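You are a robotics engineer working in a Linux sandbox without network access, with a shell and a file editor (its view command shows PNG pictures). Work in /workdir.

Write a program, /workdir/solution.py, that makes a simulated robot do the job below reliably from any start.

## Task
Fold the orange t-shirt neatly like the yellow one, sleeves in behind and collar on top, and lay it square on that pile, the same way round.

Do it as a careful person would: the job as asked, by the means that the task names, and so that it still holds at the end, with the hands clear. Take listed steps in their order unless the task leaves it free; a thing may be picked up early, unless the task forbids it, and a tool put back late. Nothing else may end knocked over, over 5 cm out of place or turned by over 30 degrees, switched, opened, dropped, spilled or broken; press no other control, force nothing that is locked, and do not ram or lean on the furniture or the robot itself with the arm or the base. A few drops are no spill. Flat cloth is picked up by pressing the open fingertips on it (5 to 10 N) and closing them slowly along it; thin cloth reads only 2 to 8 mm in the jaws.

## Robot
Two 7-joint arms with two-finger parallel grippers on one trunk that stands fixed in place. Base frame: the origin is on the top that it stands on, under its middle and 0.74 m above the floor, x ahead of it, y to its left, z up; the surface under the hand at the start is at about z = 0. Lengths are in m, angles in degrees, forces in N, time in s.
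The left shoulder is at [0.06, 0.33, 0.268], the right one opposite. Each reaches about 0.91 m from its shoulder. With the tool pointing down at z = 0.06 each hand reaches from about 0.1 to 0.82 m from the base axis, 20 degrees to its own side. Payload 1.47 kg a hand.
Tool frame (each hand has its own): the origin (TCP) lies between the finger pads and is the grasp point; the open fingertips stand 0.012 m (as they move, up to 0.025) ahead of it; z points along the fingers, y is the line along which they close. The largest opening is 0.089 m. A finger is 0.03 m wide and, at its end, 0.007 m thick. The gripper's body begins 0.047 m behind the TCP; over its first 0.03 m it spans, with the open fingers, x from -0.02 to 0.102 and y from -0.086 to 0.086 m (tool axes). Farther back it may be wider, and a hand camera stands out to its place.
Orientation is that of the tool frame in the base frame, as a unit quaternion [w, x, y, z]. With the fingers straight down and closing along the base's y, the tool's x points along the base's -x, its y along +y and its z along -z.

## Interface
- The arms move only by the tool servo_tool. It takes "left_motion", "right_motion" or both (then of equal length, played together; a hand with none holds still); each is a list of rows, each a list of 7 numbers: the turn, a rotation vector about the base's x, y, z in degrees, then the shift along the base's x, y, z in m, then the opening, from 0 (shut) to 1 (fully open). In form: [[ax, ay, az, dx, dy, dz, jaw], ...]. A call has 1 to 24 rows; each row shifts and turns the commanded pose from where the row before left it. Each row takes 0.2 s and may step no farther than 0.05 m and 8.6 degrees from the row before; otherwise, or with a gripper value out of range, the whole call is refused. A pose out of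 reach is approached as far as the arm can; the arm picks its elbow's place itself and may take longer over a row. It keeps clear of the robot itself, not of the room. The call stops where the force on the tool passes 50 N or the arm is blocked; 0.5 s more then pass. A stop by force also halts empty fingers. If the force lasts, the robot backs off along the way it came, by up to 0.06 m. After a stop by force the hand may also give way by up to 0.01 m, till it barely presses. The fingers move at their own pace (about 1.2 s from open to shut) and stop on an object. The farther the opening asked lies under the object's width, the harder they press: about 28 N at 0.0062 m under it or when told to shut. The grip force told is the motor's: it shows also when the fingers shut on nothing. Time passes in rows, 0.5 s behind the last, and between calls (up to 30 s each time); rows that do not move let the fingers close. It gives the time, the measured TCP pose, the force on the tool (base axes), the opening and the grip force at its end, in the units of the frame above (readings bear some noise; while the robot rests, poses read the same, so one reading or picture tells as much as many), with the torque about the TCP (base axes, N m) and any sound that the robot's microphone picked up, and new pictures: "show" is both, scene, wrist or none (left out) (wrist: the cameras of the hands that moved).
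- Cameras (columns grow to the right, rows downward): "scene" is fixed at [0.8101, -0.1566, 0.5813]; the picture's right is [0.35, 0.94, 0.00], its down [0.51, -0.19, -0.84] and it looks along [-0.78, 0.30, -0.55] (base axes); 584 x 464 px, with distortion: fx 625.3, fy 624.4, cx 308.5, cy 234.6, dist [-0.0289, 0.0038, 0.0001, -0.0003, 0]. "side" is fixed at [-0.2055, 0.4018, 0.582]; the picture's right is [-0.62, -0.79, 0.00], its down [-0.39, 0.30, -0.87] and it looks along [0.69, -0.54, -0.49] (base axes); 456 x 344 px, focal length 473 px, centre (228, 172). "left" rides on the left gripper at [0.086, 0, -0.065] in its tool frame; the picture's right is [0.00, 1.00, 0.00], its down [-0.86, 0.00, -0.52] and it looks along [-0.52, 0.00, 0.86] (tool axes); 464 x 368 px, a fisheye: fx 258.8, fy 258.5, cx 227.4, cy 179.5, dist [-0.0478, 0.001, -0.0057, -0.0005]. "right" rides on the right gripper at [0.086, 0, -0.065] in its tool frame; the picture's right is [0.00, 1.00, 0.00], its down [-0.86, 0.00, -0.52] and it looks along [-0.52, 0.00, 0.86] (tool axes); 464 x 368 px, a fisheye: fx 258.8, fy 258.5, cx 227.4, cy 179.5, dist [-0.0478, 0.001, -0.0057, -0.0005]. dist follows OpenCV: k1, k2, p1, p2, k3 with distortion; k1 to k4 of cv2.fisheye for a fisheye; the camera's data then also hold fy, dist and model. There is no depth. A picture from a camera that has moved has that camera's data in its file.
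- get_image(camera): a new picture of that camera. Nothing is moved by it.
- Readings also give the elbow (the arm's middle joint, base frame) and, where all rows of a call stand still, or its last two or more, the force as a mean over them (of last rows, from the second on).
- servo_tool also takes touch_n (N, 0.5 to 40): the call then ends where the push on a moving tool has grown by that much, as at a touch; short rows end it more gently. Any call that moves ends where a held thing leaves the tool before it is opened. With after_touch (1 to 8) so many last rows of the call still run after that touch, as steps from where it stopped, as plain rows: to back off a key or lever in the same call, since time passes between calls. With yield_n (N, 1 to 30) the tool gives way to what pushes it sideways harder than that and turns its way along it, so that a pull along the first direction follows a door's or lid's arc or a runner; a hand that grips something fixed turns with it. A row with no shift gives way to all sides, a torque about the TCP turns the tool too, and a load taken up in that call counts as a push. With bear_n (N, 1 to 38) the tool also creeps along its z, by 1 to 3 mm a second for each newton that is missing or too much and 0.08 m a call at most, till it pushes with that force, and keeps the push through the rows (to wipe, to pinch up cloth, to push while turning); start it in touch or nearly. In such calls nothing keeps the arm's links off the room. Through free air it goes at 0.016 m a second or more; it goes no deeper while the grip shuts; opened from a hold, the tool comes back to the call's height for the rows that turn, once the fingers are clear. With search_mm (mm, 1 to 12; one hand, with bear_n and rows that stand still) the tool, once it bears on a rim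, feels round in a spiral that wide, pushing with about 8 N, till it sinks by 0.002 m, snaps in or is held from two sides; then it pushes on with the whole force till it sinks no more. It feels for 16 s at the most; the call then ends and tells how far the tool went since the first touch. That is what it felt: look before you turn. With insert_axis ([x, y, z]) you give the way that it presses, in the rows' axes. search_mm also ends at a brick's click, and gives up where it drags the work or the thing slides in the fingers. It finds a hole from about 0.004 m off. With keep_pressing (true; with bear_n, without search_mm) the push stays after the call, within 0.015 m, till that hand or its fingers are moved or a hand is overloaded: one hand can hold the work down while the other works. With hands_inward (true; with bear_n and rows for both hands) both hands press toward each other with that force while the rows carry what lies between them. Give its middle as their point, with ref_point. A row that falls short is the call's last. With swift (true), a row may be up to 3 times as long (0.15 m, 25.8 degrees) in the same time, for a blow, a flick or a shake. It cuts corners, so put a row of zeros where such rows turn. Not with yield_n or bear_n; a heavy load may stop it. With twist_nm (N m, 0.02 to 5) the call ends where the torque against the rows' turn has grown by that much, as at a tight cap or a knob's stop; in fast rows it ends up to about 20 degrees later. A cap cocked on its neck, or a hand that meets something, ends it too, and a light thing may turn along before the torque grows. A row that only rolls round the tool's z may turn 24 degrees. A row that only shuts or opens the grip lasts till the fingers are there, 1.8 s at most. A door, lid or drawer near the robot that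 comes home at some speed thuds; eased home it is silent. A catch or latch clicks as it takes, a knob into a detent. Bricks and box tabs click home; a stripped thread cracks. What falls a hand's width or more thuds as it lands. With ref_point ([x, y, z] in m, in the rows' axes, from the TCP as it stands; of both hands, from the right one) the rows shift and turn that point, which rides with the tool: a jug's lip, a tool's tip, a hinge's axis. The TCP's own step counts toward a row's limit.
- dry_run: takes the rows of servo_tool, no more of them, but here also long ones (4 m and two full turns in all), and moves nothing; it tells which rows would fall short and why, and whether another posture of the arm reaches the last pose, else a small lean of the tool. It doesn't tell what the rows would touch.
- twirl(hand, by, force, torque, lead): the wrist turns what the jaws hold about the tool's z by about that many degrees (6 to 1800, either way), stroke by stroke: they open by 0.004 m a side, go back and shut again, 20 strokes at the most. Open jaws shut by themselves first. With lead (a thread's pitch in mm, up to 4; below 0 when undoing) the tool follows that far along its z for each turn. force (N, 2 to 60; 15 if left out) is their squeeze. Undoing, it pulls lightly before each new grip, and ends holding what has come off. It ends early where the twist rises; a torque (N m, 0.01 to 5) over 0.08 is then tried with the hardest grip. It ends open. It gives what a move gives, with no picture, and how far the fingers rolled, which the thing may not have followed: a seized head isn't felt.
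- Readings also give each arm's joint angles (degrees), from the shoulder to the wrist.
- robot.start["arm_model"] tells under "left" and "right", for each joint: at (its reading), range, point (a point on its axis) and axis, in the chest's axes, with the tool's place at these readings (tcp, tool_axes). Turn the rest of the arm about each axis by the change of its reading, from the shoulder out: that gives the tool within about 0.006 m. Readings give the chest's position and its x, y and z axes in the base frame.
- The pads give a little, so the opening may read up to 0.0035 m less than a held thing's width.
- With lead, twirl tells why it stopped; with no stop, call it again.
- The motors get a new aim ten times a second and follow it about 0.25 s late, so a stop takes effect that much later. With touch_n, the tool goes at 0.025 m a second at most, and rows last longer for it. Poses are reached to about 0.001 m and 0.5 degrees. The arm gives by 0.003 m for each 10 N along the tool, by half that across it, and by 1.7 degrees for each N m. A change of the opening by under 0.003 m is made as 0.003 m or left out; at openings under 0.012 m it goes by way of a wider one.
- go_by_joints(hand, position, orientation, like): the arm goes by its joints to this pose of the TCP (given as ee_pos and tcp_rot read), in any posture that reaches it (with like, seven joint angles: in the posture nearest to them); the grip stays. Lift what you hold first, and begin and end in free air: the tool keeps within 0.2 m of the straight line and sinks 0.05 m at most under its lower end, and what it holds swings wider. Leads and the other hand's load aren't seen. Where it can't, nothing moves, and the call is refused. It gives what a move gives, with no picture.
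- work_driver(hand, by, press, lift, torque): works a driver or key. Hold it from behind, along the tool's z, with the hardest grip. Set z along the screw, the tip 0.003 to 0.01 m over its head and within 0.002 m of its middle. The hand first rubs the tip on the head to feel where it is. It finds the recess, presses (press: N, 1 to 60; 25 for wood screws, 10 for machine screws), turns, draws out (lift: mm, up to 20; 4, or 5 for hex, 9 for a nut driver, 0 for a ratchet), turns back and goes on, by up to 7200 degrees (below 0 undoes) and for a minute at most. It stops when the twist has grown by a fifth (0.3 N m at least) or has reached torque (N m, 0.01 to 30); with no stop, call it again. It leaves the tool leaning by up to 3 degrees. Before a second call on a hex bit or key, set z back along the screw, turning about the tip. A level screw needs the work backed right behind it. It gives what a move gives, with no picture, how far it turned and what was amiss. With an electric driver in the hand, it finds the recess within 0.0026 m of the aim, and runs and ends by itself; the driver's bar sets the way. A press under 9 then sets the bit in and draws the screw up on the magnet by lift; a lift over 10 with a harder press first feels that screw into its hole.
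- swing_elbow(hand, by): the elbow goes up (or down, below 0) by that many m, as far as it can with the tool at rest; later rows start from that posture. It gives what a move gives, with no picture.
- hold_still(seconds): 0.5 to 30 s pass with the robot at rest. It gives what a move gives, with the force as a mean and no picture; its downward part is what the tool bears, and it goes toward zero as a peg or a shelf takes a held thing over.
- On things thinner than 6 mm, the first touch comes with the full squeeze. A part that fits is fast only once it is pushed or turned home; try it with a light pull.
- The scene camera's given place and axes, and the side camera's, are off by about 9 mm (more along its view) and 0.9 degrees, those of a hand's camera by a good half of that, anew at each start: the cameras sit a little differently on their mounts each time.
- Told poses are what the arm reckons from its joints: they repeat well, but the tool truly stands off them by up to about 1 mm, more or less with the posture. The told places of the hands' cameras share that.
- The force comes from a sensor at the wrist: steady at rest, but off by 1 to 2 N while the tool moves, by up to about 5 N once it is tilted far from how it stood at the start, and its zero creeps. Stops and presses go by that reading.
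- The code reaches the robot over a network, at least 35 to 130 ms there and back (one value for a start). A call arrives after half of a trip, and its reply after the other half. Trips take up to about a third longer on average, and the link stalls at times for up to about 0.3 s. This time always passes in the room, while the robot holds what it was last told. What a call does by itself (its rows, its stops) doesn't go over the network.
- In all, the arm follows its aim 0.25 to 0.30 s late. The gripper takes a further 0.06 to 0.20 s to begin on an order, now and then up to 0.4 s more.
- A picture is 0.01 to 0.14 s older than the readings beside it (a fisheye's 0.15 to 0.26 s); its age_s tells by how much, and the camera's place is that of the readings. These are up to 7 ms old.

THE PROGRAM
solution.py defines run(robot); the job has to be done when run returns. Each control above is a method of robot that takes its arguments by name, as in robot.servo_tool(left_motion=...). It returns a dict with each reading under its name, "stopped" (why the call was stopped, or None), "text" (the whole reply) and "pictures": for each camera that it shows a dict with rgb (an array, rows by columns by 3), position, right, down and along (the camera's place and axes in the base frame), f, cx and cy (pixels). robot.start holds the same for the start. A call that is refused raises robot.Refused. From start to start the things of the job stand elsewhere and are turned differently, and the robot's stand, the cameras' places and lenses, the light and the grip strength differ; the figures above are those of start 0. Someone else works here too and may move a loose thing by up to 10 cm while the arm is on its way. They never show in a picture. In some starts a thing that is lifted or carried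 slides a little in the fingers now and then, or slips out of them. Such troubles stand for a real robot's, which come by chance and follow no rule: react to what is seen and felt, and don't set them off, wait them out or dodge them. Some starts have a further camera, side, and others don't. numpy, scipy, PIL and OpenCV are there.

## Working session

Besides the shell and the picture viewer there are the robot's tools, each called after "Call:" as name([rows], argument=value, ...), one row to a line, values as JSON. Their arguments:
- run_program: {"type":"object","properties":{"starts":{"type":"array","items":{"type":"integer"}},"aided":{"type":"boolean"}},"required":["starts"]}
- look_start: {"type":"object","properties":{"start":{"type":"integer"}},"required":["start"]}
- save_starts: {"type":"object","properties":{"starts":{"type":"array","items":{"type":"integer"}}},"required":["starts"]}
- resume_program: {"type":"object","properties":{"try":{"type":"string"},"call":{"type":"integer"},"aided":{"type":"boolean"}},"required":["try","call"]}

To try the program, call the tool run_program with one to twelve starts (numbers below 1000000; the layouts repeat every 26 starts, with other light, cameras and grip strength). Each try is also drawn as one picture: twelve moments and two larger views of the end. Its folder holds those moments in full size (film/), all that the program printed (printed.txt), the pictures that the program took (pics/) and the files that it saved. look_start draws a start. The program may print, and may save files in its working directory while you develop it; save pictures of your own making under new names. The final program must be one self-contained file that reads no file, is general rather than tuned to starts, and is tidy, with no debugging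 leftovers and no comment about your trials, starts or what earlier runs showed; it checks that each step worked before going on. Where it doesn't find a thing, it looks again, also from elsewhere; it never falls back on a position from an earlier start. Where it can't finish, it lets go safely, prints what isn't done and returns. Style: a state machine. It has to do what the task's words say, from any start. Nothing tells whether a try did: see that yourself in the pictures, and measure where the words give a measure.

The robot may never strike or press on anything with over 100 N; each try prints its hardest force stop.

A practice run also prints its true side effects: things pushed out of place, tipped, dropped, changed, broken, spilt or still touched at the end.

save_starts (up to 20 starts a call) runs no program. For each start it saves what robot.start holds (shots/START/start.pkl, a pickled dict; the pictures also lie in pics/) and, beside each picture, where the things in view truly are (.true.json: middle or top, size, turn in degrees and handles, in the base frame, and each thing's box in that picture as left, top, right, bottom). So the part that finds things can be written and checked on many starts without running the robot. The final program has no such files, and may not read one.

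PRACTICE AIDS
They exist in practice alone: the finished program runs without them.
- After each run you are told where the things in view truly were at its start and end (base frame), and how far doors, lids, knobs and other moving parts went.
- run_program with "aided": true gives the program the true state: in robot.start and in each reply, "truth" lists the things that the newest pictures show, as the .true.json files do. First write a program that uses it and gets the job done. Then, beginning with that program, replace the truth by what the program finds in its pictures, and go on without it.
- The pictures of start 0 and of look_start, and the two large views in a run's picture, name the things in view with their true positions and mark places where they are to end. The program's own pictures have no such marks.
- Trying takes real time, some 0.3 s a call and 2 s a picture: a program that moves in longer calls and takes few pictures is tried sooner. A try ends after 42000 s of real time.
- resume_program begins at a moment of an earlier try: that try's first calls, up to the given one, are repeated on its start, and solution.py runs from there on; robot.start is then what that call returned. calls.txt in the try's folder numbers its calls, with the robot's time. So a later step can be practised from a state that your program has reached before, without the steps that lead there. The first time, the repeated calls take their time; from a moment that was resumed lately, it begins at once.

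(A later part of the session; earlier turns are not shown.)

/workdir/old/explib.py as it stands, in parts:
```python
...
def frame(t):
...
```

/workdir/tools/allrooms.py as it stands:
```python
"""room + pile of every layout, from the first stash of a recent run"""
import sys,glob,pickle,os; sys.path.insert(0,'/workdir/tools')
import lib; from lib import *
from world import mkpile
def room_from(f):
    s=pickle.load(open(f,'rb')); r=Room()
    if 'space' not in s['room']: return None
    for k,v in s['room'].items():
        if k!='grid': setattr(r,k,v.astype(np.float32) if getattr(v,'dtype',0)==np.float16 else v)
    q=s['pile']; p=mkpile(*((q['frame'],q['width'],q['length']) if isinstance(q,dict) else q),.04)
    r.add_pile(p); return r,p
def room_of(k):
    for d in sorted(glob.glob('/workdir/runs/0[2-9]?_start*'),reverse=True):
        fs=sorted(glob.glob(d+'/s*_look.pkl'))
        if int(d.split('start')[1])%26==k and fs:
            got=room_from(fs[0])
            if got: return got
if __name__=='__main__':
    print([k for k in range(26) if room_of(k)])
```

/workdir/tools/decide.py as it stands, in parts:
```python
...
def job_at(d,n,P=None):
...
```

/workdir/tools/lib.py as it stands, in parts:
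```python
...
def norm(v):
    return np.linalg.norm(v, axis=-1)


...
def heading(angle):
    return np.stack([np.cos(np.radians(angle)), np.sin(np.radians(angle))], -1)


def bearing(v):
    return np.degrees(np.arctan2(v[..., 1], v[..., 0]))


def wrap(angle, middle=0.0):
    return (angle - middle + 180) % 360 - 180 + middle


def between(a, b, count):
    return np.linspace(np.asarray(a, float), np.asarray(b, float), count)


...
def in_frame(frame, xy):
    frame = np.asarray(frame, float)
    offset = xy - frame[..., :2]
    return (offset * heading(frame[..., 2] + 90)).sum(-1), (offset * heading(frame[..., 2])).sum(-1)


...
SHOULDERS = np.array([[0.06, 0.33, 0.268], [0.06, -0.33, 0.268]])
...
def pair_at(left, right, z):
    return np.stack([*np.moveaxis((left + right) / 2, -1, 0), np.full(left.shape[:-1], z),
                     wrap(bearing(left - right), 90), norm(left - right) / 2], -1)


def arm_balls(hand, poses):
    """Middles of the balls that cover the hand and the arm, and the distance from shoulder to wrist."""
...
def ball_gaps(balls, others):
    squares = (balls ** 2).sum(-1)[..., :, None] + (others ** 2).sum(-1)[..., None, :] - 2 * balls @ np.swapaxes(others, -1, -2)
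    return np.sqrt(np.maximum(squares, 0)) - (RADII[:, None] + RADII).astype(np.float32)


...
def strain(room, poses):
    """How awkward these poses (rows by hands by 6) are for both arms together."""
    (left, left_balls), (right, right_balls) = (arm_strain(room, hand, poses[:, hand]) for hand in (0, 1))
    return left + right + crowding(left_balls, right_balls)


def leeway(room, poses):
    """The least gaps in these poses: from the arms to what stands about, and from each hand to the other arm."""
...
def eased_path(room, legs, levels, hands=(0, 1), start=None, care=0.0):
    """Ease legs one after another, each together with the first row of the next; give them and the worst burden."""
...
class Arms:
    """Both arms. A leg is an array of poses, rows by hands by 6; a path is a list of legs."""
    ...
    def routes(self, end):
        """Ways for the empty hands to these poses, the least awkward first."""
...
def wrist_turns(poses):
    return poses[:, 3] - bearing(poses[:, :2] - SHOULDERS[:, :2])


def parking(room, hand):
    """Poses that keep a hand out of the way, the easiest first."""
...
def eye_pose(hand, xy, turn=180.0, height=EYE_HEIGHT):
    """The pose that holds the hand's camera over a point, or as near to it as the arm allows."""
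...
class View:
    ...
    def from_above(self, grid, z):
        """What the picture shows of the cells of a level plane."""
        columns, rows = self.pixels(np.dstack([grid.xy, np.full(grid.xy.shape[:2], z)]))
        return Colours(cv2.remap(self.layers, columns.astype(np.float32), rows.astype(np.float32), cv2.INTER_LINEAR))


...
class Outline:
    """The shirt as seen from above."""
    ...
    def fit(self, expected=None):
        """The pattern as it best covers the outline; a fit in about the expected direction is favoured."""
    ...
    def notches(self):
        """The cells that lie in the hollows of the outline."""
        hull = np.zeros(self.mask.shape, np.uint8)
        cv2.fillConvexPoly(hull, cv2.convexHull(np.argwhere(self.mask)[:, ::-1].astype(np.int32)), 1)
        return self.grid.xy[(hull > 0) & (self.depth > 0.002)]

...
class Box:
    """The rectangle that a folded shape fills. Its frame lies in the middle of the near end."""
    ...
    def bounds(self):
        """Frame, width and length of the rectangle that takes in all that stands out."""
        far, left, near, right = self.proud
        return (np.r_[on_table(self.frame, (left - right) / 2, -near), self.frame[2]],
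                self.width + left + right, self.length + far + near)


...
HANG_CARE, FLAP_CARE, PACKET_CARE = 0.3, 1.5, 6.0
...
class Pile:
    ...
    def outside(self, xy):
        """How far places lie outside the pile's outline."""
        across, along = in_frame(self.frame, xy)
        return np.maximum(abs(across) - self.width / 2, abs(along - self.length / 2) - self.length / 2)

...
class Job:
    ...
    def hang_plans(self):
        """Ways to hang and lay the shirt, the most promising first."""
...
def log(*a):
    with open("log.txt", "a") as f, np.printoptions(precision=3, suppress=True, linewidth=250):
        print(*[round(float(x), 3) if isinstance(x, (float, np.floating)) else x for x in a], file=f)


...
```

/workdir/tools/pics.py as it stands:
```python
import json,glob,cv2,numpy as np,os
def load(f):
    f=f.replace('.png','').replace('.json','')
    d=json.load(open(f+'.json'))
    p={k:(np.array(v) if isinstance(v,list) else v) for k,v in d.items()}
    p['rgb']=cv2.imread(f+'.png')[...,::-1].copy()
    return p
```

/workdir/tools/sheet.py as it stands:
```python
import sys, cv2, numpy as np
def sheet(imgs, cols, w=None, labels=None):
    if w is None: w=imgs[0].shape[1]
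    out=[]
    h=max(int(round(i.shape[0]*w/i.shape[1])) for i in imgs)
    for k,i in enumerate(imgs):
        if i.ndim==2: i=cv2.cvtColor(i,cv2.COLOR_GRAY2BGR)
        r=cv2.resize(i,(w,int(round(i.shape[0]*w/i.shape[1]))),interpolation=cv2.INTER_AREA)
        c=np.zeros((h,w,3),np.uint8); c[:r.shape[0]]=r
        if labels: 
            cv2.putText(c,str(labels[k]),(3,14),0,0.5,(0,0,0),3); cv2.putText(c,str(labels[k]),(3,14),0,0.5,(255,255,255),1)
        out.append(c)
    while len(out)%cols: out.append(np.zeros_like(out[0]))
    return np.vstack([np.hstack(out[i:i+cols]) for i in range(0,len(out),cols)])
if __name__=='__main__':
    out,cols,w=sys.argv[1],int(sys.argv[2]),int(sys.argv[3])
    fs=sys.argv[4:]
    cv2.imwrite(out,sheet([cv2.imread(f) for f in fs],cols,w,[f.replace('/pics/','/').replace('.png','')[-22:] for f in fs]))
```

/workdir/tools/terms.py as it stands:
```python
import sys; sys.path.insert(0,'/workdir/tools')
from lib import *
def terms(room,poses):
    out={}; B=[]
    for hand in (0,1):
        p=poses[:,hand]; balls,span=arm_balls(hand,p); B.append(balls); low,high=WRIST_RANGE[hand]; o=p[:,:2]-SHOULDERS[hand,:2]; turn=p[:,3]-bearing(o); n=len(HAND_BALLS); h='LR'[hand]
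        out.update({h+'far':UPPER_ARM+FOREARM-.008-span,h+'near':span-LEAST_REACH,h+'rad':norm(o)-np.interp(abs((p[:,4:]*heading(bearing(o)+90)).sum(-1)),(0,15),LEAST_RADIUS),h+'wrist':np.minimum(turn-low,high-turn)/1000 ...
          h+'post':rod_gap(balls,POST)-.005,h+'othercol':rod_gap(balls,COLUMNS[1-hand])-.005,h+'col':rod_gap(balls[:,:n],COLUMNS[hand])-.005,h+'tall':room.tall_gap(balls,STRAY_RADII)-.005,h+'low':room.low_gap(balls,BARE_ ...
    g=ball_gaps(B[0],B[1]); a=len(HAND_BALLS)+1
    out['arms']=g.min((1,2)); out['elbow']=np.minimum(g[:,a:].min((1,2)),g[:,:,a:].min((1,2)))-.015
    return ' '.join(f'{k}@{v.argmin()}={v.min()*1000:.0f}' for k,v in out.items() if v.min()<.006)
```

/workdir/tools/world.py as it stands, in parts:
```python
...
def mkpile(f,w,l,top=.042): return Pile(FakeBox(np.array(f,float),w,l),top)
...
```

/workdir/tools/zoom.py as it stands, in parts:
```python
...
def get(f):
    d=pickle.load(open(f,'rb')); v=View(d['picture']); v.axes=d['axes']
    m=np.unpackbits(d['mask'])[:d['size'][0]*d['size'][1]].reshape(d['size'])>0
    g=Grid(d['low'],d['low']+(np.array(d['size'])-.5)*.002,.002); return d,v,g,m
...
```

```bash
cd /workdir; cat > /tmp/g2.py <<'EOF'
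import sys; sys.path.insert(0,'/workdir/tools')
from lib import *
from allrooms import room_of
np.set_printoptions(precision=3,suppress=True,linewidth=200)
r,p=room_of(19)
P=np.array([[.269,-.015,.246,62,9,-16],[.349,-.059,.243,203,-19,8]])
b=[arm_balls(h,P[[h]])[0] for h in (0,1)]; g=ball_gaps(*b)[0]; print(np.unravel_index(g.argmin(),g.shape),g.min())
a=Arms.__new__(Arms); a.room=r; a.poses=np.array([[.222,-.088,.115,27,11,-20],[.344,-.048,.116,205,-34,6]])
parked = np.array([parking(r, hand)[0] for hand in (0, 1)]); bearings = bearing(parked[:, :2] - SHOULDERS[:, :2]); parked[:, 3] = bearings + np.clip(wrist_turns(a.poses), 40, 320)
for end in (parked,np.array([eye_pose(h, np.array([.36, s * .16])) for h, s in enumerate((1, -1))])):
  for path in a.routes(end)[:4]:
    q=np.concatenate(path); print(len(path),strain(r,q).max().round(1),(leeway(r,q)[1][:16]*1000).round())
EOF
python /tmp/g2.py; n=$(grep -n 'passed its limit' runs/036_start279/log.txt | head -1 | cut -d: -f1); sed -n "${n}p" runs/036_start279/log.txt | cut -c380-; grep -n '^hang\|^pile\|^STATE insp\|^tow ' runs/036_start274/log.txt | awk '/STATE/{t=$3;next} t>2300{print t, substr($0,1,150)}' | sed 's/  */ /g'
```

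```text
(np.int64(2), np.int64(2)) 0.012053546
4 1.3 [ 75.  62.  56.  82.  97.  97. 128. 158. 181. 203. 219. 223. 226. 229. 230. 230.]
5 1.3 [ 75.  62.  56.  82.  97.  97. 128. 158. 181. 203. 219. 223. 226. 229. 230. 230.]
2 3.5 [ 75.  75.  75.  76.  74.  74.  47.  46. 100. 159. 220. 292. 369. 449. 527. 593.]
5 9.2 [ 75.  91.  75.  51.  28.  28.  34.  52.  57.  87. 111. 147. 189. 240. 296. 349.]
2 1.3 [ 75.  75.  75.  76.  76.  76.  59.  33.  17.  19.  38.  37.  39.  57.  85. 119.]
4 1.3 [ 75.  62.  56.  82.  97.  97. 100. 103. 107. 110. 114. 116. 116. 117. 118. 130.]
4 1.3 [ 75.  62.  56.  82.  97.  97. 128. 158. 181. 203. 219. 223. 226. 229. 230. 230.]
5 1.3 [ 75.  62.  56.  82.  97.  97. 128. 158. 181. 203. 219. 223. 226. 229. 230. 230.]
55] j[-44, -20, 69, 120, 33, 85, -9] SHORT 281
2331.3 1853:pile [ 0.39 -0.224] 39.369 0.18 0.213 z 0.04 ends [ 0 108] fill 0.993 [0.01 0.004 0.003 0.003]
2331.3 1862:hang tips pick [ 0.058 0.108 0.296 -0.01 ] start [ 0.332 -0.086 0.4 210. 0.125] end [ 0.153 0.226 0.04 210. 0.125] (-1, 0
2425.6 1887:pile [ 0.39 -0.223] 39.458 0.181 0.213 z 0.04 ends [ 0 92] fill 0.992 [0.009 0.004 0.003 0.003]
2425.6 1896:hang edge pick [ 0.275 -0.007 0.135 -0.015] start [ 0.259 -0.169 0.46 195. 0.14 ] end [ 0.15 0.236 0.04 195. 0.14 ] (0, 1)
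2513.0 1922:pile [ 0.39 -0.224] 39.761 0.181 0.213 z 0.04 ends [ 0 102] fill 0.991 [0.01 0.004 0.003 0.003]
2513.0 1931:hang tips pick [ 0.001 0.155 0.333 -0.069] start [ 0.357 -0.111 0.4 30. 0.125] end [ 0.178 0.201 0.04 30. 0.125] (0, 1)
2579.6 1952:pile [ 0.39 -0.225] 39.639 0.181 0.213 z 0.04 ends [ 0 99] fill 0.994 [0.01 0.005 0.003 0.003]
2579.6 1961:hang edge pick [ 0.403 0.01 0.229 -0.026] start [ 0.339 -0.122 0.46 30. 0.14 ] end [ 0.128 0.242 0.04 30. 0.14 ] (0, 2)
2643.7 1986:pile [ 0.389 -0.223] 39.863 0.181 0.213 z 0.04 ends [ 0 105] fill 0.992 [0.01 0.005 0.003 0.003]
2643.7 1995:hang edge pick [ 0.392 0.034 0.258 -0.096] start [ 0.259 -0.169 0.46 15. 0.14 ] end [ 0.15 0.236 0.04 15. 0.14 ] (0, 2)
2720.2 2019:pile [ 0.39 -0.224] 39.655 0.18 0.213 z 0.04 ends [ 0 91] fill 0.993 [0.009 0.004 0.002 0.004]
2720.2 2028:hang edge pick [ 0.344 -0.042 0.166 -0.09 ] start [ 0.259 -0.169 0.46 15. 0.14 ] end [ 0.15 0.236 0.04 15. 0.14 ] (0, 2)
2798.8 2056:pile [ 0.39 -0.225] 39.628 0.18 0.213 z 0.04 ends [ 0 102] fill 0.993 [0.01 0.005 0.003 0.003]
2798.8 2071:hang edge pick [ 0.353 -0.022 0.193 -0.128] start [ 0.339 -0.122 0.46 30. 0.14 ] end [ 0.128 0.242 0.04 30. 0.14 ] (1, 1)
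2886.2 2096:pile [ 0.39 -0.224] 39.893 0.181 0.213 z 0.04 ends [ 0 105] fill 0.992 [0.01 0.004 0.003 0.003]
2886.2 2104:hang shoulders pick [ 0.364 0.034 0.154 -0.112] start [ 0.402 -0.027 0.4 225. 0.125] end [ 0.147 0.228 0.04 225. 0.125] (
2960.2 2131:pile [ 0.39 -0.224] 39.438 0.181 0.213 z 0.04 ends [ 0 95] fill 0.991 [0.009 0.005 0.003 0.003]
2960.2 2141:hang hem pick [ 0.493 0.092 0.303 -0.112] start [ 0.259 -0.169 0.46 15. 0.14 ] end [ 0.15 0.236 0.04 15. 0.14 ] (0, 2)
3047.6 2166:hang tips pick [ 0.407 0.054 0.111 -0.152] start [ 0.067 -0.006 0.4 105. 0.125] end [ 0.415 0.088 0.04 105. 0.125] (0, 1)
3103.4 2184:pile [ 0.39 -0.224] 39.425 0.18 0.213 z 0.04 ends [ 0 91] fill 0.993 [0.009 0.005 0.003 0.003]
3103.4 2193:hang edge pick [ 0.08 0.128 0.152 -0.084] start [ 0.259 -0.169 0.46 195. 0.14 ] end [ 0.15 0.236 0.04 195. 0.14 ] (0, 0)
3169.0 2216:pile [ 0.39 -0.225] 39.922 0.18 0.213 z 0.04 ends [ 0 117] fill 0.991 [0.01 0.003 0.003 0.003]
3228.9 2243:pile [ 0.39 -0.224] 39.479 0.181 0.213 z 0.04 ends [ 0 97] fill 0.991 [0.009 0.004 0.003 0.003]
3228.9 2331:hang hem pick [0.036 0.091 0.268 0.179] start [ 0.519 0.109 0.46 105. 0.14 ] end [ 0.114 0. 0.04 105. 0.14 ] (0, 1)
3300.6 2569:pile [ 0.371 -0.271] 31.999 0.181 0.213 z 0.04 ends [ 0 102] fill 0.991 [0.009 0.005 0.003 0.003]
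3300.6 2578:tow 1 [ 0.304 0.053 0.037 11.932] [ 0.118 -0.159 0.037 66.932]
3300.6 2592:pile [ 0.374 -0.272] 32.221 0.181 0.212 z 0.04 ends [ 0 119] fill 0.992 [0.01 0.004 0.003 0.003]
3300.6 2600:hang packet pick [ 0.171 -0.199 0.043 -0.146] start [ 0.506 -0.183 0.296 122.221 0.069] end [ 0.306 -0.31 0.072 122.221 0.069] (1, 
```

```bash
cd /workdir; ls runs/036_start274/k*room.png | sort -V | tail -5 | tr '\n' ' '; sed -n '2345,2569p' runs/036_start274/log.txt | grep 'STATE\|bear_n\|^fit\|SETB' | sed -e 's/ e\[[^]]*\] j\[[^]]*\]//g' -e 's/  */ /g' | cut -c1-150; python - <<'EOF'
import glob,cv2,numpy as np
F=sorted(glob.glob('/workdir/runs/036_start274/k*.png'),key=lambda f:int(f.split('/k')[-1].split('_')[0]))
P=[f for f in F if 'pile' in f]; sel=[P[0],P[-3],P[-2]]+[f for f in F if 'look' in f][-2:]+[f for f in F if 'flap' in f][1:3]
print([f.split('/')[-1] for f in sel])
cv2.imwrite('/workdir/view/a.png',np.hstack([cv2.resize(cv2.imread(f),(220,220)) for f in sel]))
EOF
```

```text
runs/036_start274/k118_room.png runs/036_start274/k121_room.png runs/036_start274/k124_room.png runs/036_start274/k133_room.png runs/036_start274/k136_room.png STATE inspect 3300.6
fit [ 0.095 -0.018 16.774] [1. 0.991] 0.903 0.977 [63.92 20.4 ] print False [1. 0.8 0.8 0.8 0.9 0.9 1. 1. ] foldcost 60.334
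STATE fold_side 3311.1
 mv t=3345 bear_n | r [65, 132, 30, 182, -23, -1] f[-1, -2, 8] w2.4
STATE fold_sleeve 3350.0
 mv t=3384 bear_n | r [298, 274, 30, 404, 20, 19] f[-1, -2, 7] w3.1
STATE fold_side 3389.8
 mv t=3424 bear_n | l [444, -94, 58, 11, -11, -2] f[0, 4, 7] w0.0 | r [146, -147, 29, 192, -15, -3] f[0, 0, 8] w3.1
SETBACK the fingers caught no cloth 
STATE fold_side 3427.4
 mv t=3470 bear_n | l [444, -111, 57, 8, -14, -2] f[1, 3, 6] w0.0 SHORT 11 | r [142, -151, 29, 189, -16, -2] f[-1, 0, 12] w3.1
SETBACK the fingers caught no cloth 
STATE fold_side 3473.4
 mv t=3521 bear_n | l [441, -124, 52, 8, -15, -3] f[2, 2, 6] w0.0 SHORT 16 | r [142, -159, 30, 189, -17, -2] f[0, 1, 7] w4.1
SETBACK the fingers caught no cloth 
STATE fold_side 3525.2
 mv t=3567 bear_n | l [445, -122, 41, 9, -15, -2] f[1, 2, 7] w2.0 | r [142, -164, 30, 189, -18, -3] f[-1, 1, 6] w3.1
STATE halve 3574.9
 mv t=3657 bear_n | l [127, 45, 29, 95, 0, 0] f[2, 9, 7] w3.7 | r [143, -85, 32, 113, -5, 12] f[-2, -6, 6] w2.7
STATE stack 3664.2
['k04_pile.png', 'k122_pile.png', 'k134_pile.png', 'k123_look.png', 'k125_look.png', 'k127_flap.png', 'k128_flap.png']
```

View /workdir/view/a.png

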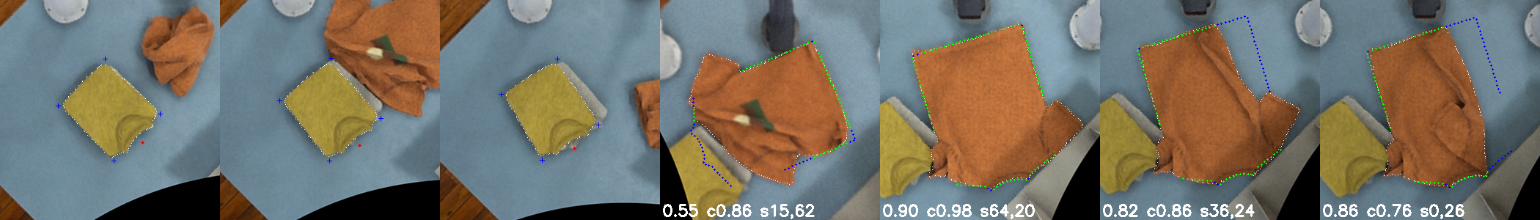

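```bash
cd /workdir; cat > /tmp/br.py <<'EOF'
import sys,glob,re; sys.path.insert(0,'/workdir/tools')
from lib import *
from world import mkpile
for d in sorted(glob.glob('/workdir/runs/03[126]_start*')+glob.glob('/workdir/runs/029_start*')):
    pile=None; ev=[]; prev={}
    for l in open(d+'/log.txt'):
        if l.startswith('STATE'): st=l.split()[1]
        if l.startswith('verdict'): ev.append('V')
        if l.startswith('pile ['):
            m=re.match(r'pile \[([^]]*)\] (\S+) (\S+) (\S+)',l); mid=np.array(m[1].split(),float); a,w,L=map(float,m.groups()[1:])
            new=mkpile(np.r_[mid-L/2*heading(a),a],w,L,.04)
            if ev and pile is not None and ev!=['V']: print(d[-3:],'moved',round(1000*norm(new.middle-pile.middle)),round(float(wrap(a-pile.frame[2]))),'|',*ev[:7])
            pile=new; ev=[]
        elif l.startswith('  mv') and pile is not None:
            for m in re.finditer(r'\| ([lr]) (\[[^]]*\]) f(\[[^]]*\]) w(\S+)',l):
                p=np.array(eval(m[2])); o=pile.outside(p[:2]/1000)*1000
                if 'bear_n' in l and o<35: ev.append('%s(o%d z%d w%s s%d)'%(st[:6],o,p[2],m[4],norm((p-prev[m[1]])[:2])))
                prev[m[1]]=p
EOF
python /tmp/br.py | cut -c1-230
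```

```text
209 moved 1 -1 | spread(o-6 z69 w2.5 s2)
209 moved 8 -6 | spread(o24 z28 w2.5 s2) spread(o31 z27 w4.7 s1) spread(o18 z30 w2.0 s7)
209 moved 27 -1 | spread(o-1 z66 w0.0 s1) spread(o25 z34 w0.0 s1) spread(o-8 z62 w0.0 s1) spread(o21 z32 w0.0 s1) spread(o18 z30 w7.3 s2)
210 moved 0 0 | V spread(o-38 z72 w4.0 s4) spread(o-7 z71 w5.1 s1)
210 moved 1 0 | V spread(o-14 z70 w2.9 s3) spread(o-6 z72 w3.5 s1)
210 moved 0 0 | V spread(o-6 z72 w2.9 s2) spread(o-9 z72 w4.0 s0)
211 moved 9 -4 | V spread(o-17 z72 w3.6 s4) spread(o-16 z68 w7.2 s2)
211 moved 0 0 | V spread(o-30 z70 w7.2 s2) spread(o-16 z76 w6.8 s1)
212 moved 36 -2 | V spread(o-24 z74 w4.3 s3) spread(o33 z30 w3.5 s1)
222 moved 15 4 | spread(o18 z30 w2.7 s1) spread(o14 z52 w0.0 s2) spread(o-1 z69 w2.3 s0) spread(o-22 z68 w3.0 s1)
229 moved 0 0 | spread(o23 z31 w1.9 s5)
229 moved 0 0 | spread(o22 z34 w6.7 s1)
229 moved 7 0 | spread(o8 z65 w0.0 s4) spread(o8 z65 w0.0 s3)
229 moved 1 0 | spread(o0 z72 w3.0 s1)
230 moved 11 6 | spread(o21 z30 w0.0 s26)
230 moved 3 0 | spread(o26 z30 w4.8 s18)
230 moved 17 -3 | spread(o23 z26 w0.0 s4)
230 moved 7 2 | spread(o2 z65 w0.0 s4) spread(o2 z64 w0.0 s7)
230 moved 3 0 | spread(o30 z29 w3.7 s1)
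235 moved 13 0 | spread(o20 z28 w1.2 s1) spread(o29 z29 w4.0 s3)
235 moved 0 -1 | V spread(o-17 z77 w1.6 s1) spread(o-14 z73 w6.4 s1) spread(o-44 z70 w4.4 s1)
236 moved 1 0 | V spread(o-17 z73 w3.5 s2) spread(o-19 z71 w5.9 s0)
238 moved 18 -1 | V fetch(o0 z71 w4.3 s1)
238 moved 18 -1 | V spread(o-6 z74 w6.0 s4) spread(o13 z69 w5.2 s3)
240 moved 1 -1 | V spread(o-11 z76 w7.1 s2) spread(o-24 z71 w6.5 s1)
240 moved 0 0 | V spread(o-21 z76 w6.8 s2) spread(o-20 z70 w4.8 s0)
245 moved 7 3 | fold_s(o7 z27 w0.0 s1) fold_s(o1 z28 w1.7 s0)
245 moved 0 -1 | V spread(o-17 z69 w3.1 s1) spread(o-10 z73 w3.1 s1)
246 moved 0 -1 | V spread(o-21 z74 w3.6 s0) spread(o-23 z75 w5.2 s1)
246 moved 1 0 | V spread(o-19 z70 w2.0 s1) spread(o-27 z77 w3.2 s1)
248 moved 19 -14 | spread(o15 z71 w1.4 s2)
248 moved 1 1 | spread(o28 z29 w2.4 s3)
248 moved 0 0 | spread(o22 z27 w4.1 s1)
250 moved 1 0 | V spread(o0 z69 w6.4 s2) spread(o-15 z73 w8.4 s2)
252 moved 1 -1 | V spread(o-5 z73 w4.3 s1) spread(o-9 z70 w4.1 s2)
255 moved 9 1 | fold_s(o11 z59 w0.0 s1) fold_s(o11 z45 w0.0 s0) fold_s(o13 z30 w1.3 s1)
256 moved 28 -5 | spread(o20 z33 w0.0 s2) spread(o21 z30 w2.0 s1)
256 moved 9 -5 | spread(o-8 z62 w2.0 s1)
264 moved 60 -12 | V fetch(o10 z48 w7.7 s2)
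264 moved 4 0 | V fetch(o2 z67 w3.2 s3)
264 moved 4 0 | V spread(o23 z56 w4.0 s3) spread(o-21 z76 w5.6 s1)
270 moved 1 0 | V spread(o-18 z71 w4.0 s2) spread(o-7 z78 w4.0 s1)
270 moved 1 1 | V spread(o-9 z70 w3.3 s0) spread(o-17 z75 w5.5 s0)
270 moved 1 1 | fold_s(o32 z28 w3.3 s2)
271 moved 1 0 | V spread(o-17 z74 w4.5 s2) spread(o-17 z69 w6.5 s0)
274 moved 14 -8 | spread(o-38 z72 w0.0 s0) spread(o-49 z72 w1.7 s1) shift(o12 z62 w0.0 s1)
274 moved 1 0 | spread(o23 z28 w3.7 s1)
274 moved 11 3 | spread(o18 z47 w0.0 s1)
274 moved 51 -7 | fold_s(o17 z58 w0.0 s2) fold_s(o7 z57 w0.0 s2) fold_s(o-3 z52 w0.0 s4) fold_s(o0 z41 w2.0 s1)
275 moved 1 1 | spread(o14 z62 w0.0 s2) spread(o34 z30 w5.5 s2)
276 moved 1 2 | V spread(o-3 z70 w4.4 s2) spread(o-8 z71 w8.0 s2)
279 moved 2 0 | V spread(o-19 z69 w3.2 s1) spread(o-16 z73 w7.6 s2)
279 moved 0 0 | V spread(o-16 z69 w6.0 s1) spread(o-20 z74 w2.8 s1)
280 moved 1 0 | fold_s(o34 z29 w6.4 s3)
281 moved 1 0 | V spread(o-9 z75 w3.2 s1) spread(o-16 z74 w5.6 s4)
282 moved 1 -2 | V spread(o-20 z75 w4.8 s2) spread(o-16 z70 w5.2 s2)
```

```bash
cd /workdir; sed -n 176,218p src/5_shirt.py; for s in 278 281; do awk '/^STATE insp/{t=$3} /^fit/{f=$0} /^hang hem|^hang shou|^STATE fold_side/{ if (f!="") print int(t), substr($0,1,9), f; f=""}' runs/036_start$s/log.txt | sed -e 's/  */ /g' -e 's/print //' -e "s/^/$s /" | cut -c1-170 | tail -14; done
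```

```text
    def is_flat(self, tries):
        """Whether the shirt is spread well enough; the more tries it has taken, the less is asked."""
        return (self.score > max(0.83 - 0.02 * tries, 0.74) and self.cover > 0.95
                and self.scale[1] > max(0.99 - 0.012 * tries, 0.96) and (tries > 1 or min(self.sleeves) > 4e-4))

    def shows_hem(self):
        least = np.interp(self.score, (0.5, 0.75), (0.65, 0.35))
        return self.score > 0.45 and all(self.parts["hem" + side] > least and self.parts["side" + side] > 0.3 for side in "+-")

    def suggests_hem(self):
        return self.shows_hem() or self.score > 0.53 and self.parts["hem+"] + self.parts["hem-"] > 0.85

    def shows_shoulders(self):
        return self.score > 0.6 and self.cover > 0.85 and min(self.parts["shoulder" + side] for side in "+-") > 0.4


class Box:
    """The rectangle that a folded shape fills. Its frame lies in the middle of the near end."""

    def __init__(self, shape, direction, spread=15):
        rim = shape.rim - shape.middle
        normals = np.stack([shape.grid.read(shape.slope[..., k], shape.rim) for k in (0, 1)], -1)

        def sides(angle):
            ways = heading(angle + np.array([0, 90, 180, 270]))
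            reach, facing = rim @ ways.T, normals @ ways.T > 0.8
            edges = np.array([np.median(r[f]) if f.any() else r.max() for r, f in zip(reach.T, facing.T)])
            return edges + shape.grid.cell / 2, reach - edges

        angle = min(direction + np.arange(-spread, spread + 0.1, 0.5), key=lambda a: abs(sides(a)[1].max(1)).mean())
        (far, left, near, right), beyond = sides(angle)
        self.frame = np.r_[on_table([*shape.middle, angle], (left - right) / 2, -near), angle]
        self.width, self.length = left + right, far + near
        self.middle = on_table(self.frame, 0, self.length / 2)
        self.proud = beyond.max(0)  # how far anything stands out at the far end, left, near end and right
        self.fill = shape.area / (self.width * self.length)

    def bounds(self):
        """Frame, width and length of the rectangle that takes in all that stands out."""
        far, left, near, right = self.proud
        return (np.r_[on_table(self.frame, (left - right) / 2, -near), self.frame[2]],
                self.width + left + right, self.length + far + near)
278 258 hang hem fit [ 0.169 -0.13 346.764] [0.94 0.967] 0.745 0.933 [6.48 0. ] False [0.9 1. 0.4 0.7 1. 0.7 0.9 0.6] foldcost 17.539
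278 295 hang hem fit [ 0.164 -0.134 347.233] [0.94 0.965] 0.737 0.928 [11.52 0. ] False [0.9 0.9 0.5 0.7 1. 0.6 0.9 0.5] foldcost 18.072
278 347 hang hem fit [ 0.143 -0.059 333.741] [0.952 0.962] 0.749 0.938 [25.48 0. ] False [0.8 0.9 0.8 0.5 0.9 0.7 0.8 0.6] foldcost 10.443
278 395 STATE fol fit [ 0.189 -0.32 33.652] [0.98 0.969] 0.901 0.975 [19.88 10.36] False [0.9 0.9 0.9 0.6 1. 0.9 0.9 1. ] foldcost 24.553
278 1124 hang hem fit [ 0.538 -0.056 213.434] [0.94 0.986] 0.561 0.925 [14.2 37.08] True [0.8 0.7 0.3 0.2 0.8 0. 1. 0.6] foldcost 300.0
278 1372 hang shou fit [ 0.212 -0.366 39.466] [0.977 1.006] 0.63 0.945 [67.16 69.28] True [0.4 0.4 0.9 0.7 0.8 0.8 0.9 0.5] foldcost 23.659
278 1440 hang hem fit [ 0.408 -0.314 134.984] [0.94 0.991] 0.696 0.954 [53.52 35.72] False [0.6 0.9 0.4 0.6 0.7 1. 0.6 0.9] foldcost 60.165
278 1505 hang hem fit [ 0.193 -0.287 13.842] [0.94 0.975] 0.646 0.933 [15.84 0.12] True [0.9 0.7 0.3 0.6 0.4 0.3 0.8 0.8] foldcost 25.045
278 1556 hang hem fit [ 0.181 -0.258 14.402] [0.965 0.975] 0.833 0.972 [30.32 41.4 ] True [1. 0.9 0.5 0.3 0.9 0.9 1. 0.9] foldcost 22.794
278 1613 hang hem fit [ 0.161 -0.355 -2.144] [1.011 1.044] 0.828 0.976 [33.48 46.72] True [0.9 0.8 0.7 0.7 1. 0.7 0.9 0.9] foldcost 26.329
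278 1687 hang hem fit [ 0.204 -0.271 27.363] [0.998 1.034] 0.841 0.975 [ 3. 38.16] True [0.9 0.8 0.6 0.7 1. 0.7 1. 0.9] foldcost 20.584
278 1747 hang hem fit [ 0.163 -0.323 -2.279] [1.021 1.035] 0.866 0.977 [35.56 32.88] True [1. 0.8 0.7 0.7 1. 0.8 1. 0.9] foldcost 33.443
278 2068 hang hem fit [ 0.458 -0.295 123.587] [0.961 0.975] 0.741 0.862 [48.16 0. ] True [0.9 0.9 0.6 0. 1. 0. 0.9 0.9] foldcost 300.0
278 2124 STATE fol fit [ 0.184 -0.188 1.028] [0.992 1.03 ] 0.837 0.966 [25.96 11.44] False [0.9 0.8 0.8 0.8 0.8 0.5 0.9 0.9] foldcost 21.259
281 138 hang hem fit [ 0.228 0.01 38.377] [0.946 1.002] 0.517 0.823 [ 0.8 23.8] False [0.8 0.7 0. 0. 0.3 0. 0.7 0.7] foldcost 134.187
281 214 hang hem fit [ 0.364 -0.05 136.791] [0.998 0.982] 0.813 0.967 [ 5.48 20.72] False [1. 1. 0.5 0.3 0.7 0.5 1. 0.9] foldcost 176.287
281 319 STATE fol fit [ 0.521 0.189 195.723] [1.006 1.017] 0.888 0.974 [25.12 35.84] False [1. 1. 0.8 0.8 0.8 0.6 1. 0.9] foldcost 23.794
281 1113 hang hem fit [ 0.178 0.101 14.08 ] [0.976 1.001] 0.615 0.776 [ 8.16 35.16] True [0.9 0.8 0. 0. 0. 0. 0.9 0.8] foldcost 63.16
281 1169 STATE fol fit [ 0.493 0.16 193.271] [0.946 1.023] 0.837 0.974 [56.04 46.68] False [1. 1. 0.8 0.5 0.8 0.7 1. 0.8] foldcost 24.397
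281 1495 hang hem fit [ 0.075 0.022 27.545] [0.995 1.022] 0.844 0.972 [2.52 3.44] True [0.7 0.9 0.8 0.6 0.8 0.9 0.9 1. ] foldcost 64.354
281 1579 STATE fol fit [ 0.08 0.224 319.55 ] [0.975 1.003] 0.848 0.97 [33.56 37.72] False [0.8 0.8 0.7 0.6 0.8 1. 0.9 1. ] foldcost 60.067
281 2068 hang hem fit [ 0.496 0.194 194.354] [0.967 0.987] 0.824 0.971 [16.56 32. ] True [0.9 0.8 0.8 0.7 0.5 0.9 0.9 0.9] foldcost 28.617
281 2162 hang hem fit [ 0.403 0.316 326.561] [0.977 1.021] 0.875 0.975 [33.48 13.16] False [0.9 1. 0.6 0.9 0.9 0.9 0.9 0.9] foldcost 275.516
281 2257 hang hem fit [ 0.306 0.259 260.93 ] [0.974 0.989] 0.759 0.954 [ 6.68 23.44] False [1. 0.9 0.6 0.3 0.5 0.8 0.9 0.6] foldcost 166.641
281 2353 hang hem fit [ 0.398 0.296 330.588] [1.014 1.036] 0.91 0.979 [50.64 15.88] True [1. 0.9 0.8 0.8 0.9 0.9 0.9 1. ] foldcost 263.069
281 2457 STATE fol fit [ 0.509 0.187 196.759] [1.005 1.039] 0.931 0.979 [23.32 8.72] False [1. 1. 0.8 0.7 1. 1. 1. 1. ] foldcost 22.443
```

```bash
cd /workdir; cat > /tmp/sw2.py <<'EOF'
import sys,glob,re; sys.path.insert(0,'/workdir/tools')
from lib import *
rows=[]
for d in sorted(glob.glob('/workdir/runs/03[126]_start*')):
    cur=None
    for l in open(d+'/log.txt'):
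        if l.startswith('hang ') and 'packet' not in l:
            g=[np.array(x.split(),float) for x in re.findall(r'\[([^]]*)\]',l)]; p=g[0].reshape(2,2); pick=pair_at(p[0],p[1],0.)
            up=np.r_[between(pick,np.r_[g[1][:4],pick[4]],8)[2:],between(g[1],g[2],8)[:5]]
            sw=np.concatenate([between(u[:2]+u[4]*heading(u[3]),u[:2]-u[4]*heading(u[3]),9) for u in up])
            cur=[d[-3:],l.split()[1][0],round(1000*norm(sw[:,None]-SHOULDERS[:,:2]).min()),round(1000*norm(sw-(-.01,0)).min()),0]
        elif l.startswith('SETBACK') and cur: cur[4]=1
        elif l.startswith('fit') and cur: rows.append(cur+[float(re.match(r'fit \[[^]]*\] \[[^]]*\] (\S+)',l)[1])]); cur=None
for c,name,bins in ((2,'shoulder',(0,60,100,130,160,900)),(3,'post',(0,35,60,90,120,900))):
  for lo,hi in zip(bins,bins[1:]):
    s=[r for r in rows if lo<=r[c]<hi]; print(name,lo,hi,len(s),'setbacks',sum(r[4] for r in s),{k:(len(x),round(float(np.mean(x)),2)) for k in 'teh' for x in [[r[5] for r in s if r[1]==k and not r[4]]] if x})
EOF
python /tmp/sw2.py; sed -n 1,14p tools/zoom.py | cut -c1-200
```

```text
shoulder 0 60 9 setbacks 2 {'e': (2, 0.51), 'h': (5, 0.86)}
shoulder 60 100 41 setbacks 1 {'e': (20, 0.64), 'h': (20, 0.8)}
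shoulder 100 130 45 setbacks 3 {'t': (12, 0.31), 'e': (18, 0.56), 'h': (11, 0.85)}
shoulder 130 160 76 setbacks 8 {'t': (28, 0.36), 'e': (21, 0.57), 'h': (15, 0.82)}
shoulder 160 900 242 setbacks 20 {'t': (60, 0.37), 'e': (70, 0.6), 'h': (82, 0.82)}
post 0 35 0 setbacks 0 {}
post 35 60 0 setbacks 0 {}
post 60 90 34 setbacks 6 {'t': (4, 0.38), 'e': (12, 0.58), 'h': (12, 0.85)}
post 90 120 47 setbacks 4 {'t': (5, 0.33), 'e': (21, 0.61), 'h': (16, 0.86)}
post 120 900 332 setbacks 24 {'t': (91, 0.36), 'e': (98, 0.59), 'h': (105, 0.81)}
"""zoom.py RUN pattern size half starts: high-res top views from the stashed pictures"""
import sys,glob,pickle; sys.path.insert(0,'/workdir/tools')
from lib import *
from sheet import sheet
def get(f):
    d=pickle.load(open(f,'rb')); v=View(d['picture']); v.axes=d['axes']
    m=np.unpackbits(d['mask'])[:d['size'][0]*d['size'][1]].reshape(d['size'])>0
    g=Grid(d['low'],d['low']+(np.array(d['size'])-.5)*.002,.002); return d,v,g,m
if __name__=='__main__':
    run,pat,w,h=sys.argv[1],sys.argv[2],int(sys.argv[3]),float(sys.argv[4]); ims=[];L=[]
    for dd in sorted(glob.glob(f'/workdir/runs/{run}_start*'),key=lambda d:int(d.split('start')[1])):
        s=dd.split('start')[1]
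        if len(sys.argv)>5 and s not in sys.argv[5:]: continue
        for p in pat.split('|'):
```

```bash
cd /workdir; awk '/^STATE insp/{t=$3} t>1430&&t<1790&&/^choose|^hang|look|^dry/{print int(t), substr($0,1,175)}' runs/036_start278/log.txt | sed 's/  */ /g' | head -40
```

```text
1440 pic 56 look
1440 choose [[39, 254], [40, 255], [52, 169], [53, 160], [53, 410], [53, 127], [50, 112], [162, 0]]
1440 hang hem pick [ 0.492 -0.222 0.308 -0.384] start [ 0.619 -0.166 0.46 105. 0.14 ] end [ 0.214 -0.275 0.04 105. 0.14 ] (0, 0)
1505 pic 59 look
1505 choose [[52, 252], [53, 253], [63, 164], [64, 159], [65, 165], [65, 108], [69, 1]]
1505 hang hem pick [ 0.165 -0.158 0.243 -0.4 ] start [ 0.594 -0.141 0.46 105. 0.14 ] end [ 0.189 -0.25 0.04 105. 0.14 ] (0, 0)
1556 pic 62 look
1556 choose [[41, 250], [42, 251], [51, 172], [52, 168], [53, 172], [54, 124], [54, 158], [58, 1]]
1556 hang hem pick [ 0.154 -0.121 0.226 -0.381] start [ 0.627 -0.35 0.46 90. 0.14 ] end [ 0.207 -0.35 0.04 90. 0.14 ] (0, 0)
1613 pic 65 look
1613 choose [[43, 252], [43, 251], [53, 272], [54, 272], [54, 159], [55, 114], [56, 161], [56, 118]]
1613 choose [[56, 107], [57, 237], [57, 10], [57, 257], [57, 107], [58, 11], [58, 258], [185, 1]]
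1613 dry left hand would fall short: row 11, 12, 13, 15, 16 (row 11: the arm would meet the other arm; short by 0.091 m and 4.0 degrees; another posture of the arm reaches the last
1613 dry left hand would fall short: row 12, 13, 14, 16, 17 (row 12: the arm would meet the other arm; short by 0.091 m and 4.0 degrees; another posture of the arm reaches the last
1613 dry left hand would fall short: row 11, 12, 13, 15, 16, 17 (row 11: the arm would meet the other arm; short by 0.095 m and 4.0 degrees; another posture of the arm reaches the 
1613 dry left hand would fall short: row 12, 13, 14, 16, 17, 18 (row 12: the arm would meet the other arm; short by 0.095 m and 4.0 degrees; another posture of the arm reaches the 
1613 dry left hand would fall short: row 11, 12, 13, 15, 16 (row 11: the arm would meet the other arm; short by 0.091 m and 4.0 degrees; another posture of the arm reaches the last
1613 dry left hand would fall short: row 12, 13, 14, 16, 17 (row 12: the arm would meet the other arm; short by 0.091 m and 4.0 degrees; another posture of the arm reaches the last
1613 dry left hand would fall short: row 12, 13, 14, 15, 16 (row 12: the arm would meet the other arm; short by 0.122 m and 5.0 degrees; another posture of the arm reaches the last
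1613 dry left hand would fall short: row 11, 12, 13, 14, 15 (row 11: the arm would meet the other arm; short by 0.122 m and 5.0 degrees; another posture of the arm reaches the last
1613 dry left hand would fall short: row 12, 13, 14, 16, 17, 18 (row 12: the arm would meet the other arm; short by 0.116 m and 5.0 degrees; another posture of the arm reaches the 
1613 dry left hand would fall short: row 11, 12, 13, 15, 16, 17 (row 11: the arm would meet the other arm; short by 0.116 m and 5.0 degrees; another posture of the arm reaches the 
1613 dry left hand would fall short: row 12, 13, 14, 15, 16, 17, 18 (row 12: the arm would meet the other arm; short by 0.081 m and 3.0 degrees; another posture of the arm reaches 
1613 dry left hand would fall short: row 11, 12, 13, 14, 15, 16, 17 (row 11: the arm would meet the other arm; short by 0.081 m and 3.0 degrees; another posture of the arm reaches 
1613 dry left hand would fall short: row 11, 12, 13, 15, 16 (row 11: the arm would meet the other arm; short by 0.083 m and 4.0 degrees; another posture of the arm reaches the last
1613 dry left hand would fall short: row 12, 13, 14, 16, 17 (row 12: the arm would meet the other arm; short by 0.083 m and 4.0 degrees; another posture of the arm reaches the last
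1613 dry left hand would fall short: row 8, 11, 12, 13, 15 (row 8: the arm would meet the other arm; short by 0.006 m and 0.0 degrees; another posture of the arm reaches the last p
1613 dry left hand would fall short: row 9, 12, 13, 14, 15, 16, 19, 20 (row 9: the arm would meet the other arm; short by 0.006 m and 1.0 degrees; another posture of the arm reache
1613 dry left hand would fall short: row 11, 12, 13, 14, 15, 16, 17 (row 11: the arm would meet the other arm; short by 0.07 m and 3.0 degrees; another posture of the arm reaches t
1613 dry left hand would fall short: row 12, 13, 14, 15, 16, 17, 18 (row 12: the arm would meet the other arm; short by 0.07 m and 3.0 degrees; another posture of the arm reaches t
1613 dry left hand would fall short: row 11, 12, 13, 15, 16 (row 11: the arm would meet the other arm; short by 0.091 m and 4.0 degrees; another posture of the arm reaches the last
1613 dry left hand would fall short: row 12, 13, 14, 16, 17 (row 12: the arm would meet the other arm; short by 0.091 m and 4.0 degrees; another posture of the arm reaches the last
1613 dry left hand would fall short: row 11, 12, 13, 15, 16 (row 11: the arm would meet the other arm; short by 0.091 m and 4.0 degrees; another posture of the arm reaches the last
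1613 dry left hand would fall short: row 12, 13, 14, 16, 17 (row 12: the arm would meet the other arm; short by 0.091 m and 4.0 degrees; another posture of the arm reaches the last
1613 dry left hand would fall short: row 11, 12, 13, 15, 16, 17 (row 11: the arm would meet the other arm; short by 0.085 m and 3.0 degrees; another posture of the arm reaches the 
1613 dry left hand would fall short: row 12, 13, 14, 16, 17, 18 (row 12: the arm would meet the other arm; short by 0.085 m and 3.0 degrees; another posture of the arm reaches the 
1613 dry left hand would fall short: row 11, 12, 13, 15, 16 (row 11: the arm would meet the other arm; short by 0.057 m and 3.0 degrees; another posture of the arm reaches the last
1613 dry left hand would fall short: row 12, 13, 14, 16, 17 (row 12: the arm would meet the other arm; short by 0.057 m and 3.0 degrees; another posture of the arm reaches the last
1613 dry left hand would fall short: row 11, 12, 13, 14, 15 (row 11: the arm would meet the other arm; short by 0.07 m and 5.0 degrees; another posture of the arm reaches the last 
1613 dry left hand would fall short: row 12, 13, 14, 15, 16 (row 12: the arm would meet the other arm; short by 0.07 m and 5.0 degrees; another posture of the arm reaches the last 
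```

```bash
cd /workdir; cat > /tmp/d278.py <<'EOF'
import sys,pickle,os; sys.path.insert(0,'/workdir/tools')
from decide import *
from terms import terms
d='/workdir/runs/036_start278'; P=pickle.load(open('/tmp/P278.pkl','rb')) if os.path.exists('/tmp/P278.pkl') else None
for n in (62,):
    j=job_at(d,n,P); 
    if P is None: P=j.planner; pickle.dump(P,open('/tmp/P278.pkl','wb'))
    j.history=['hem','hem']; print(j.fit.frame,j.shape.face)
    for pl in itertools.islice(j.hang_plans(),14):
        path,w=eased_path(j.eyes.room,pl[1],pl[2],care=HANG_CARE)
        pk=pl[1][0][-1]
        print('  ',pl[-2],round(pl[0]),pl[-1],pl[4],'bear',round(wrap(bearing(pk[0,:2]-pk[1,:2]),90)),pl[3][0,[0,1,3]],'->',round(w),'leg',len(path)-1,terms(j.eyes.room,path[-1])[:70])
EOF
OMP_NUM_THREADS=1 python /tmp/d278.py
```

```text
[ 0.18 -0.26 14.39] -1
   hem 43 [  0.3   -0.05 285.  ] (0, 0) bear 105 [  0.41  -0.47 195.  ] -> 252 leg 1 Lfar@12=0 elbow@9=2
   hem 44 [  0.3   -0.05 285.  ] (0, 1) bear 105 [  0.41  -0.47 195.  ] -> 253 leg 1 Lfar@12=0 elbow@10=3
   hem 46 [  0.4   -0.32 135.  ] (0, 0) bear 105 [  0.09  -0.01 225.  ] -> 121 leg 2 Lpost@1=-6 Lothercol@10=-8 Llow@20=5
   hem 47 [  0.4   -0.32 135.  ] (0, 1) bear 105 [  0.09  -0.01 225.  ] -> 121 leg 2 Lpost@1=-7 Lothercol@10=-8 Llow@20=5
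   hem 48 [  0.3   -0.02 285.  ] (-1, 0) bear 105 [  0.41  -0.44 195.  ] -> 157 leg 1 arms@11=0 elbow@11=-15
   hem 49 [  0.4   -0.32 135.  ] (-1, 0) bear 105 [  0.09  -0.01 225.  ] -> 124 leg 2 Lpost@1=-2 Lothercol@10=-9 Llow@20=4 elbow@5=3
   hem 50 [  0.4   -0.32 135.  ] (-1, 1) bear 105 [  0.09  -0.01 225.  ] -> 124 leg 2 Lpost@1=-4 Lothercol@10=-8 Llow@20=3 elbow@6=5
   hem 50 [  0.3   -0.02 285.  ] (-1, 1) bear 105 [  0.41  -0.44 195.  ] -> 152 leg 1 elbow@10=-7
   hem 52 [  0.33  -0.38 105.  ] (0, 0) bear 105 [  0.22   0.04 195.  ] -> 4 leg 2 
   hem 52 [  0.31  -0.07 240.  ] (0, 1) bear 105 [  0.09  -0.45 -30.  ] -> 131 leg 1 Rrad@5=-13 Rcol@2=-8 elbow@9=2
   hem 53 [  0.1   -0.03 315.  ] (0, 0) bear 105 [  0.41  -0.34 225.  ] -> 11 leg 2 Lpost@20=1 Lothercol@11=2 Llow@20=5
   hem 53 [  0.46  -0.28 150.  ] (0, 1) bear 105 [ 0.08 -0.06 60.  ] -> 159 leg 1 Rrad@8=-26 Rcol@2=0
   hem 53 [  0.31  -0.07 240.  ] (1, 1) bear 105 [  0.09  -0.45 -30.  ] -> 132 leg 1 Lpost@12=1 Rrad@7=-12 Rcol@2=-9 elbow@9=5
   hem 53 [  0.33  -0.38 105.  ] (-1, 0) bear 105 [  0.22   0.04 195.  ] -> 5 leg 2 Lothercol@16=6
```

```bash
cd /workdir; cat > /tmp/col.py <<'EOF'
import sys; sys.path.insert(0,'/workdir/tools')
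from zoom import *
R=[]
for d in sorted(glob.glob('/workdir/runs/03[126]_start*')):
    V=[max(map(float,l.split('[')[-1].strip(' ]\n').split())) for l in open(d+'/log.txt') if l.startswith('verdict')]
    for i,f in enumerate(sorted(glob.glob(d+'/s*_result.pkl'),key=lambda f:int(f.split('/s')[-1].split('_')[0]))):
        D,v,G,m=get(f); sh=Outline(G,m,v.from_above(G,D['z'])); box=Box(sh,D['pile']['frame'][2]); fr,w,L=box.bounds()
        a,b=in_frame(fr,sh.notches()); s=(b>L-.03)&(abs(a)<w/2-.015)
        if V[i]<=1: R.append((round(1000*abs(np.median(a[s]))) if s.any() else -1,int(s.sum()),f'{d[-12:-9]}:{d[-3:]}:{i}'))
print(sorted(R)[::-1])
EOF
python /tmp/col.py
```

```text
[(29, 16, '031:240:2'), (21, 199, '036:278:0'), (21, 92, '032:258:0'), (19, 84, '032:252:1'), (18, 152, '031:237:0'), (18, 20, '031:234:0'), (17, 116, '031:239:0'), (17, 67, '036:282:1'), (15, 146, '031:242:0'), (15, 79, '036:280:0'), (12, 126, '036:276:1'), (8, 149, '031:235:1'), (7, 181, '036:271:1'), (7, 151, '031:236:1'), (7, 64, '032:250:1'), (6, 77, '032:259:0'), (5, 335, '036:275:0'), (5, 114, '031:245:1'), (5, 86, '036:272:0'), (5, 72, '036:274:0'), (4, 99, '036:277:0'), (4, 93, '031:243:0'), (3, 87, '031:241:0'), (3, 79, '036:279:2'), (2, 144, '032:257:0'), (1, 96, '036:273:0'), (0, 141, '032:247:0'), (0, 135, '036:281:1'), (0, 111, '032:246:2')]
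```

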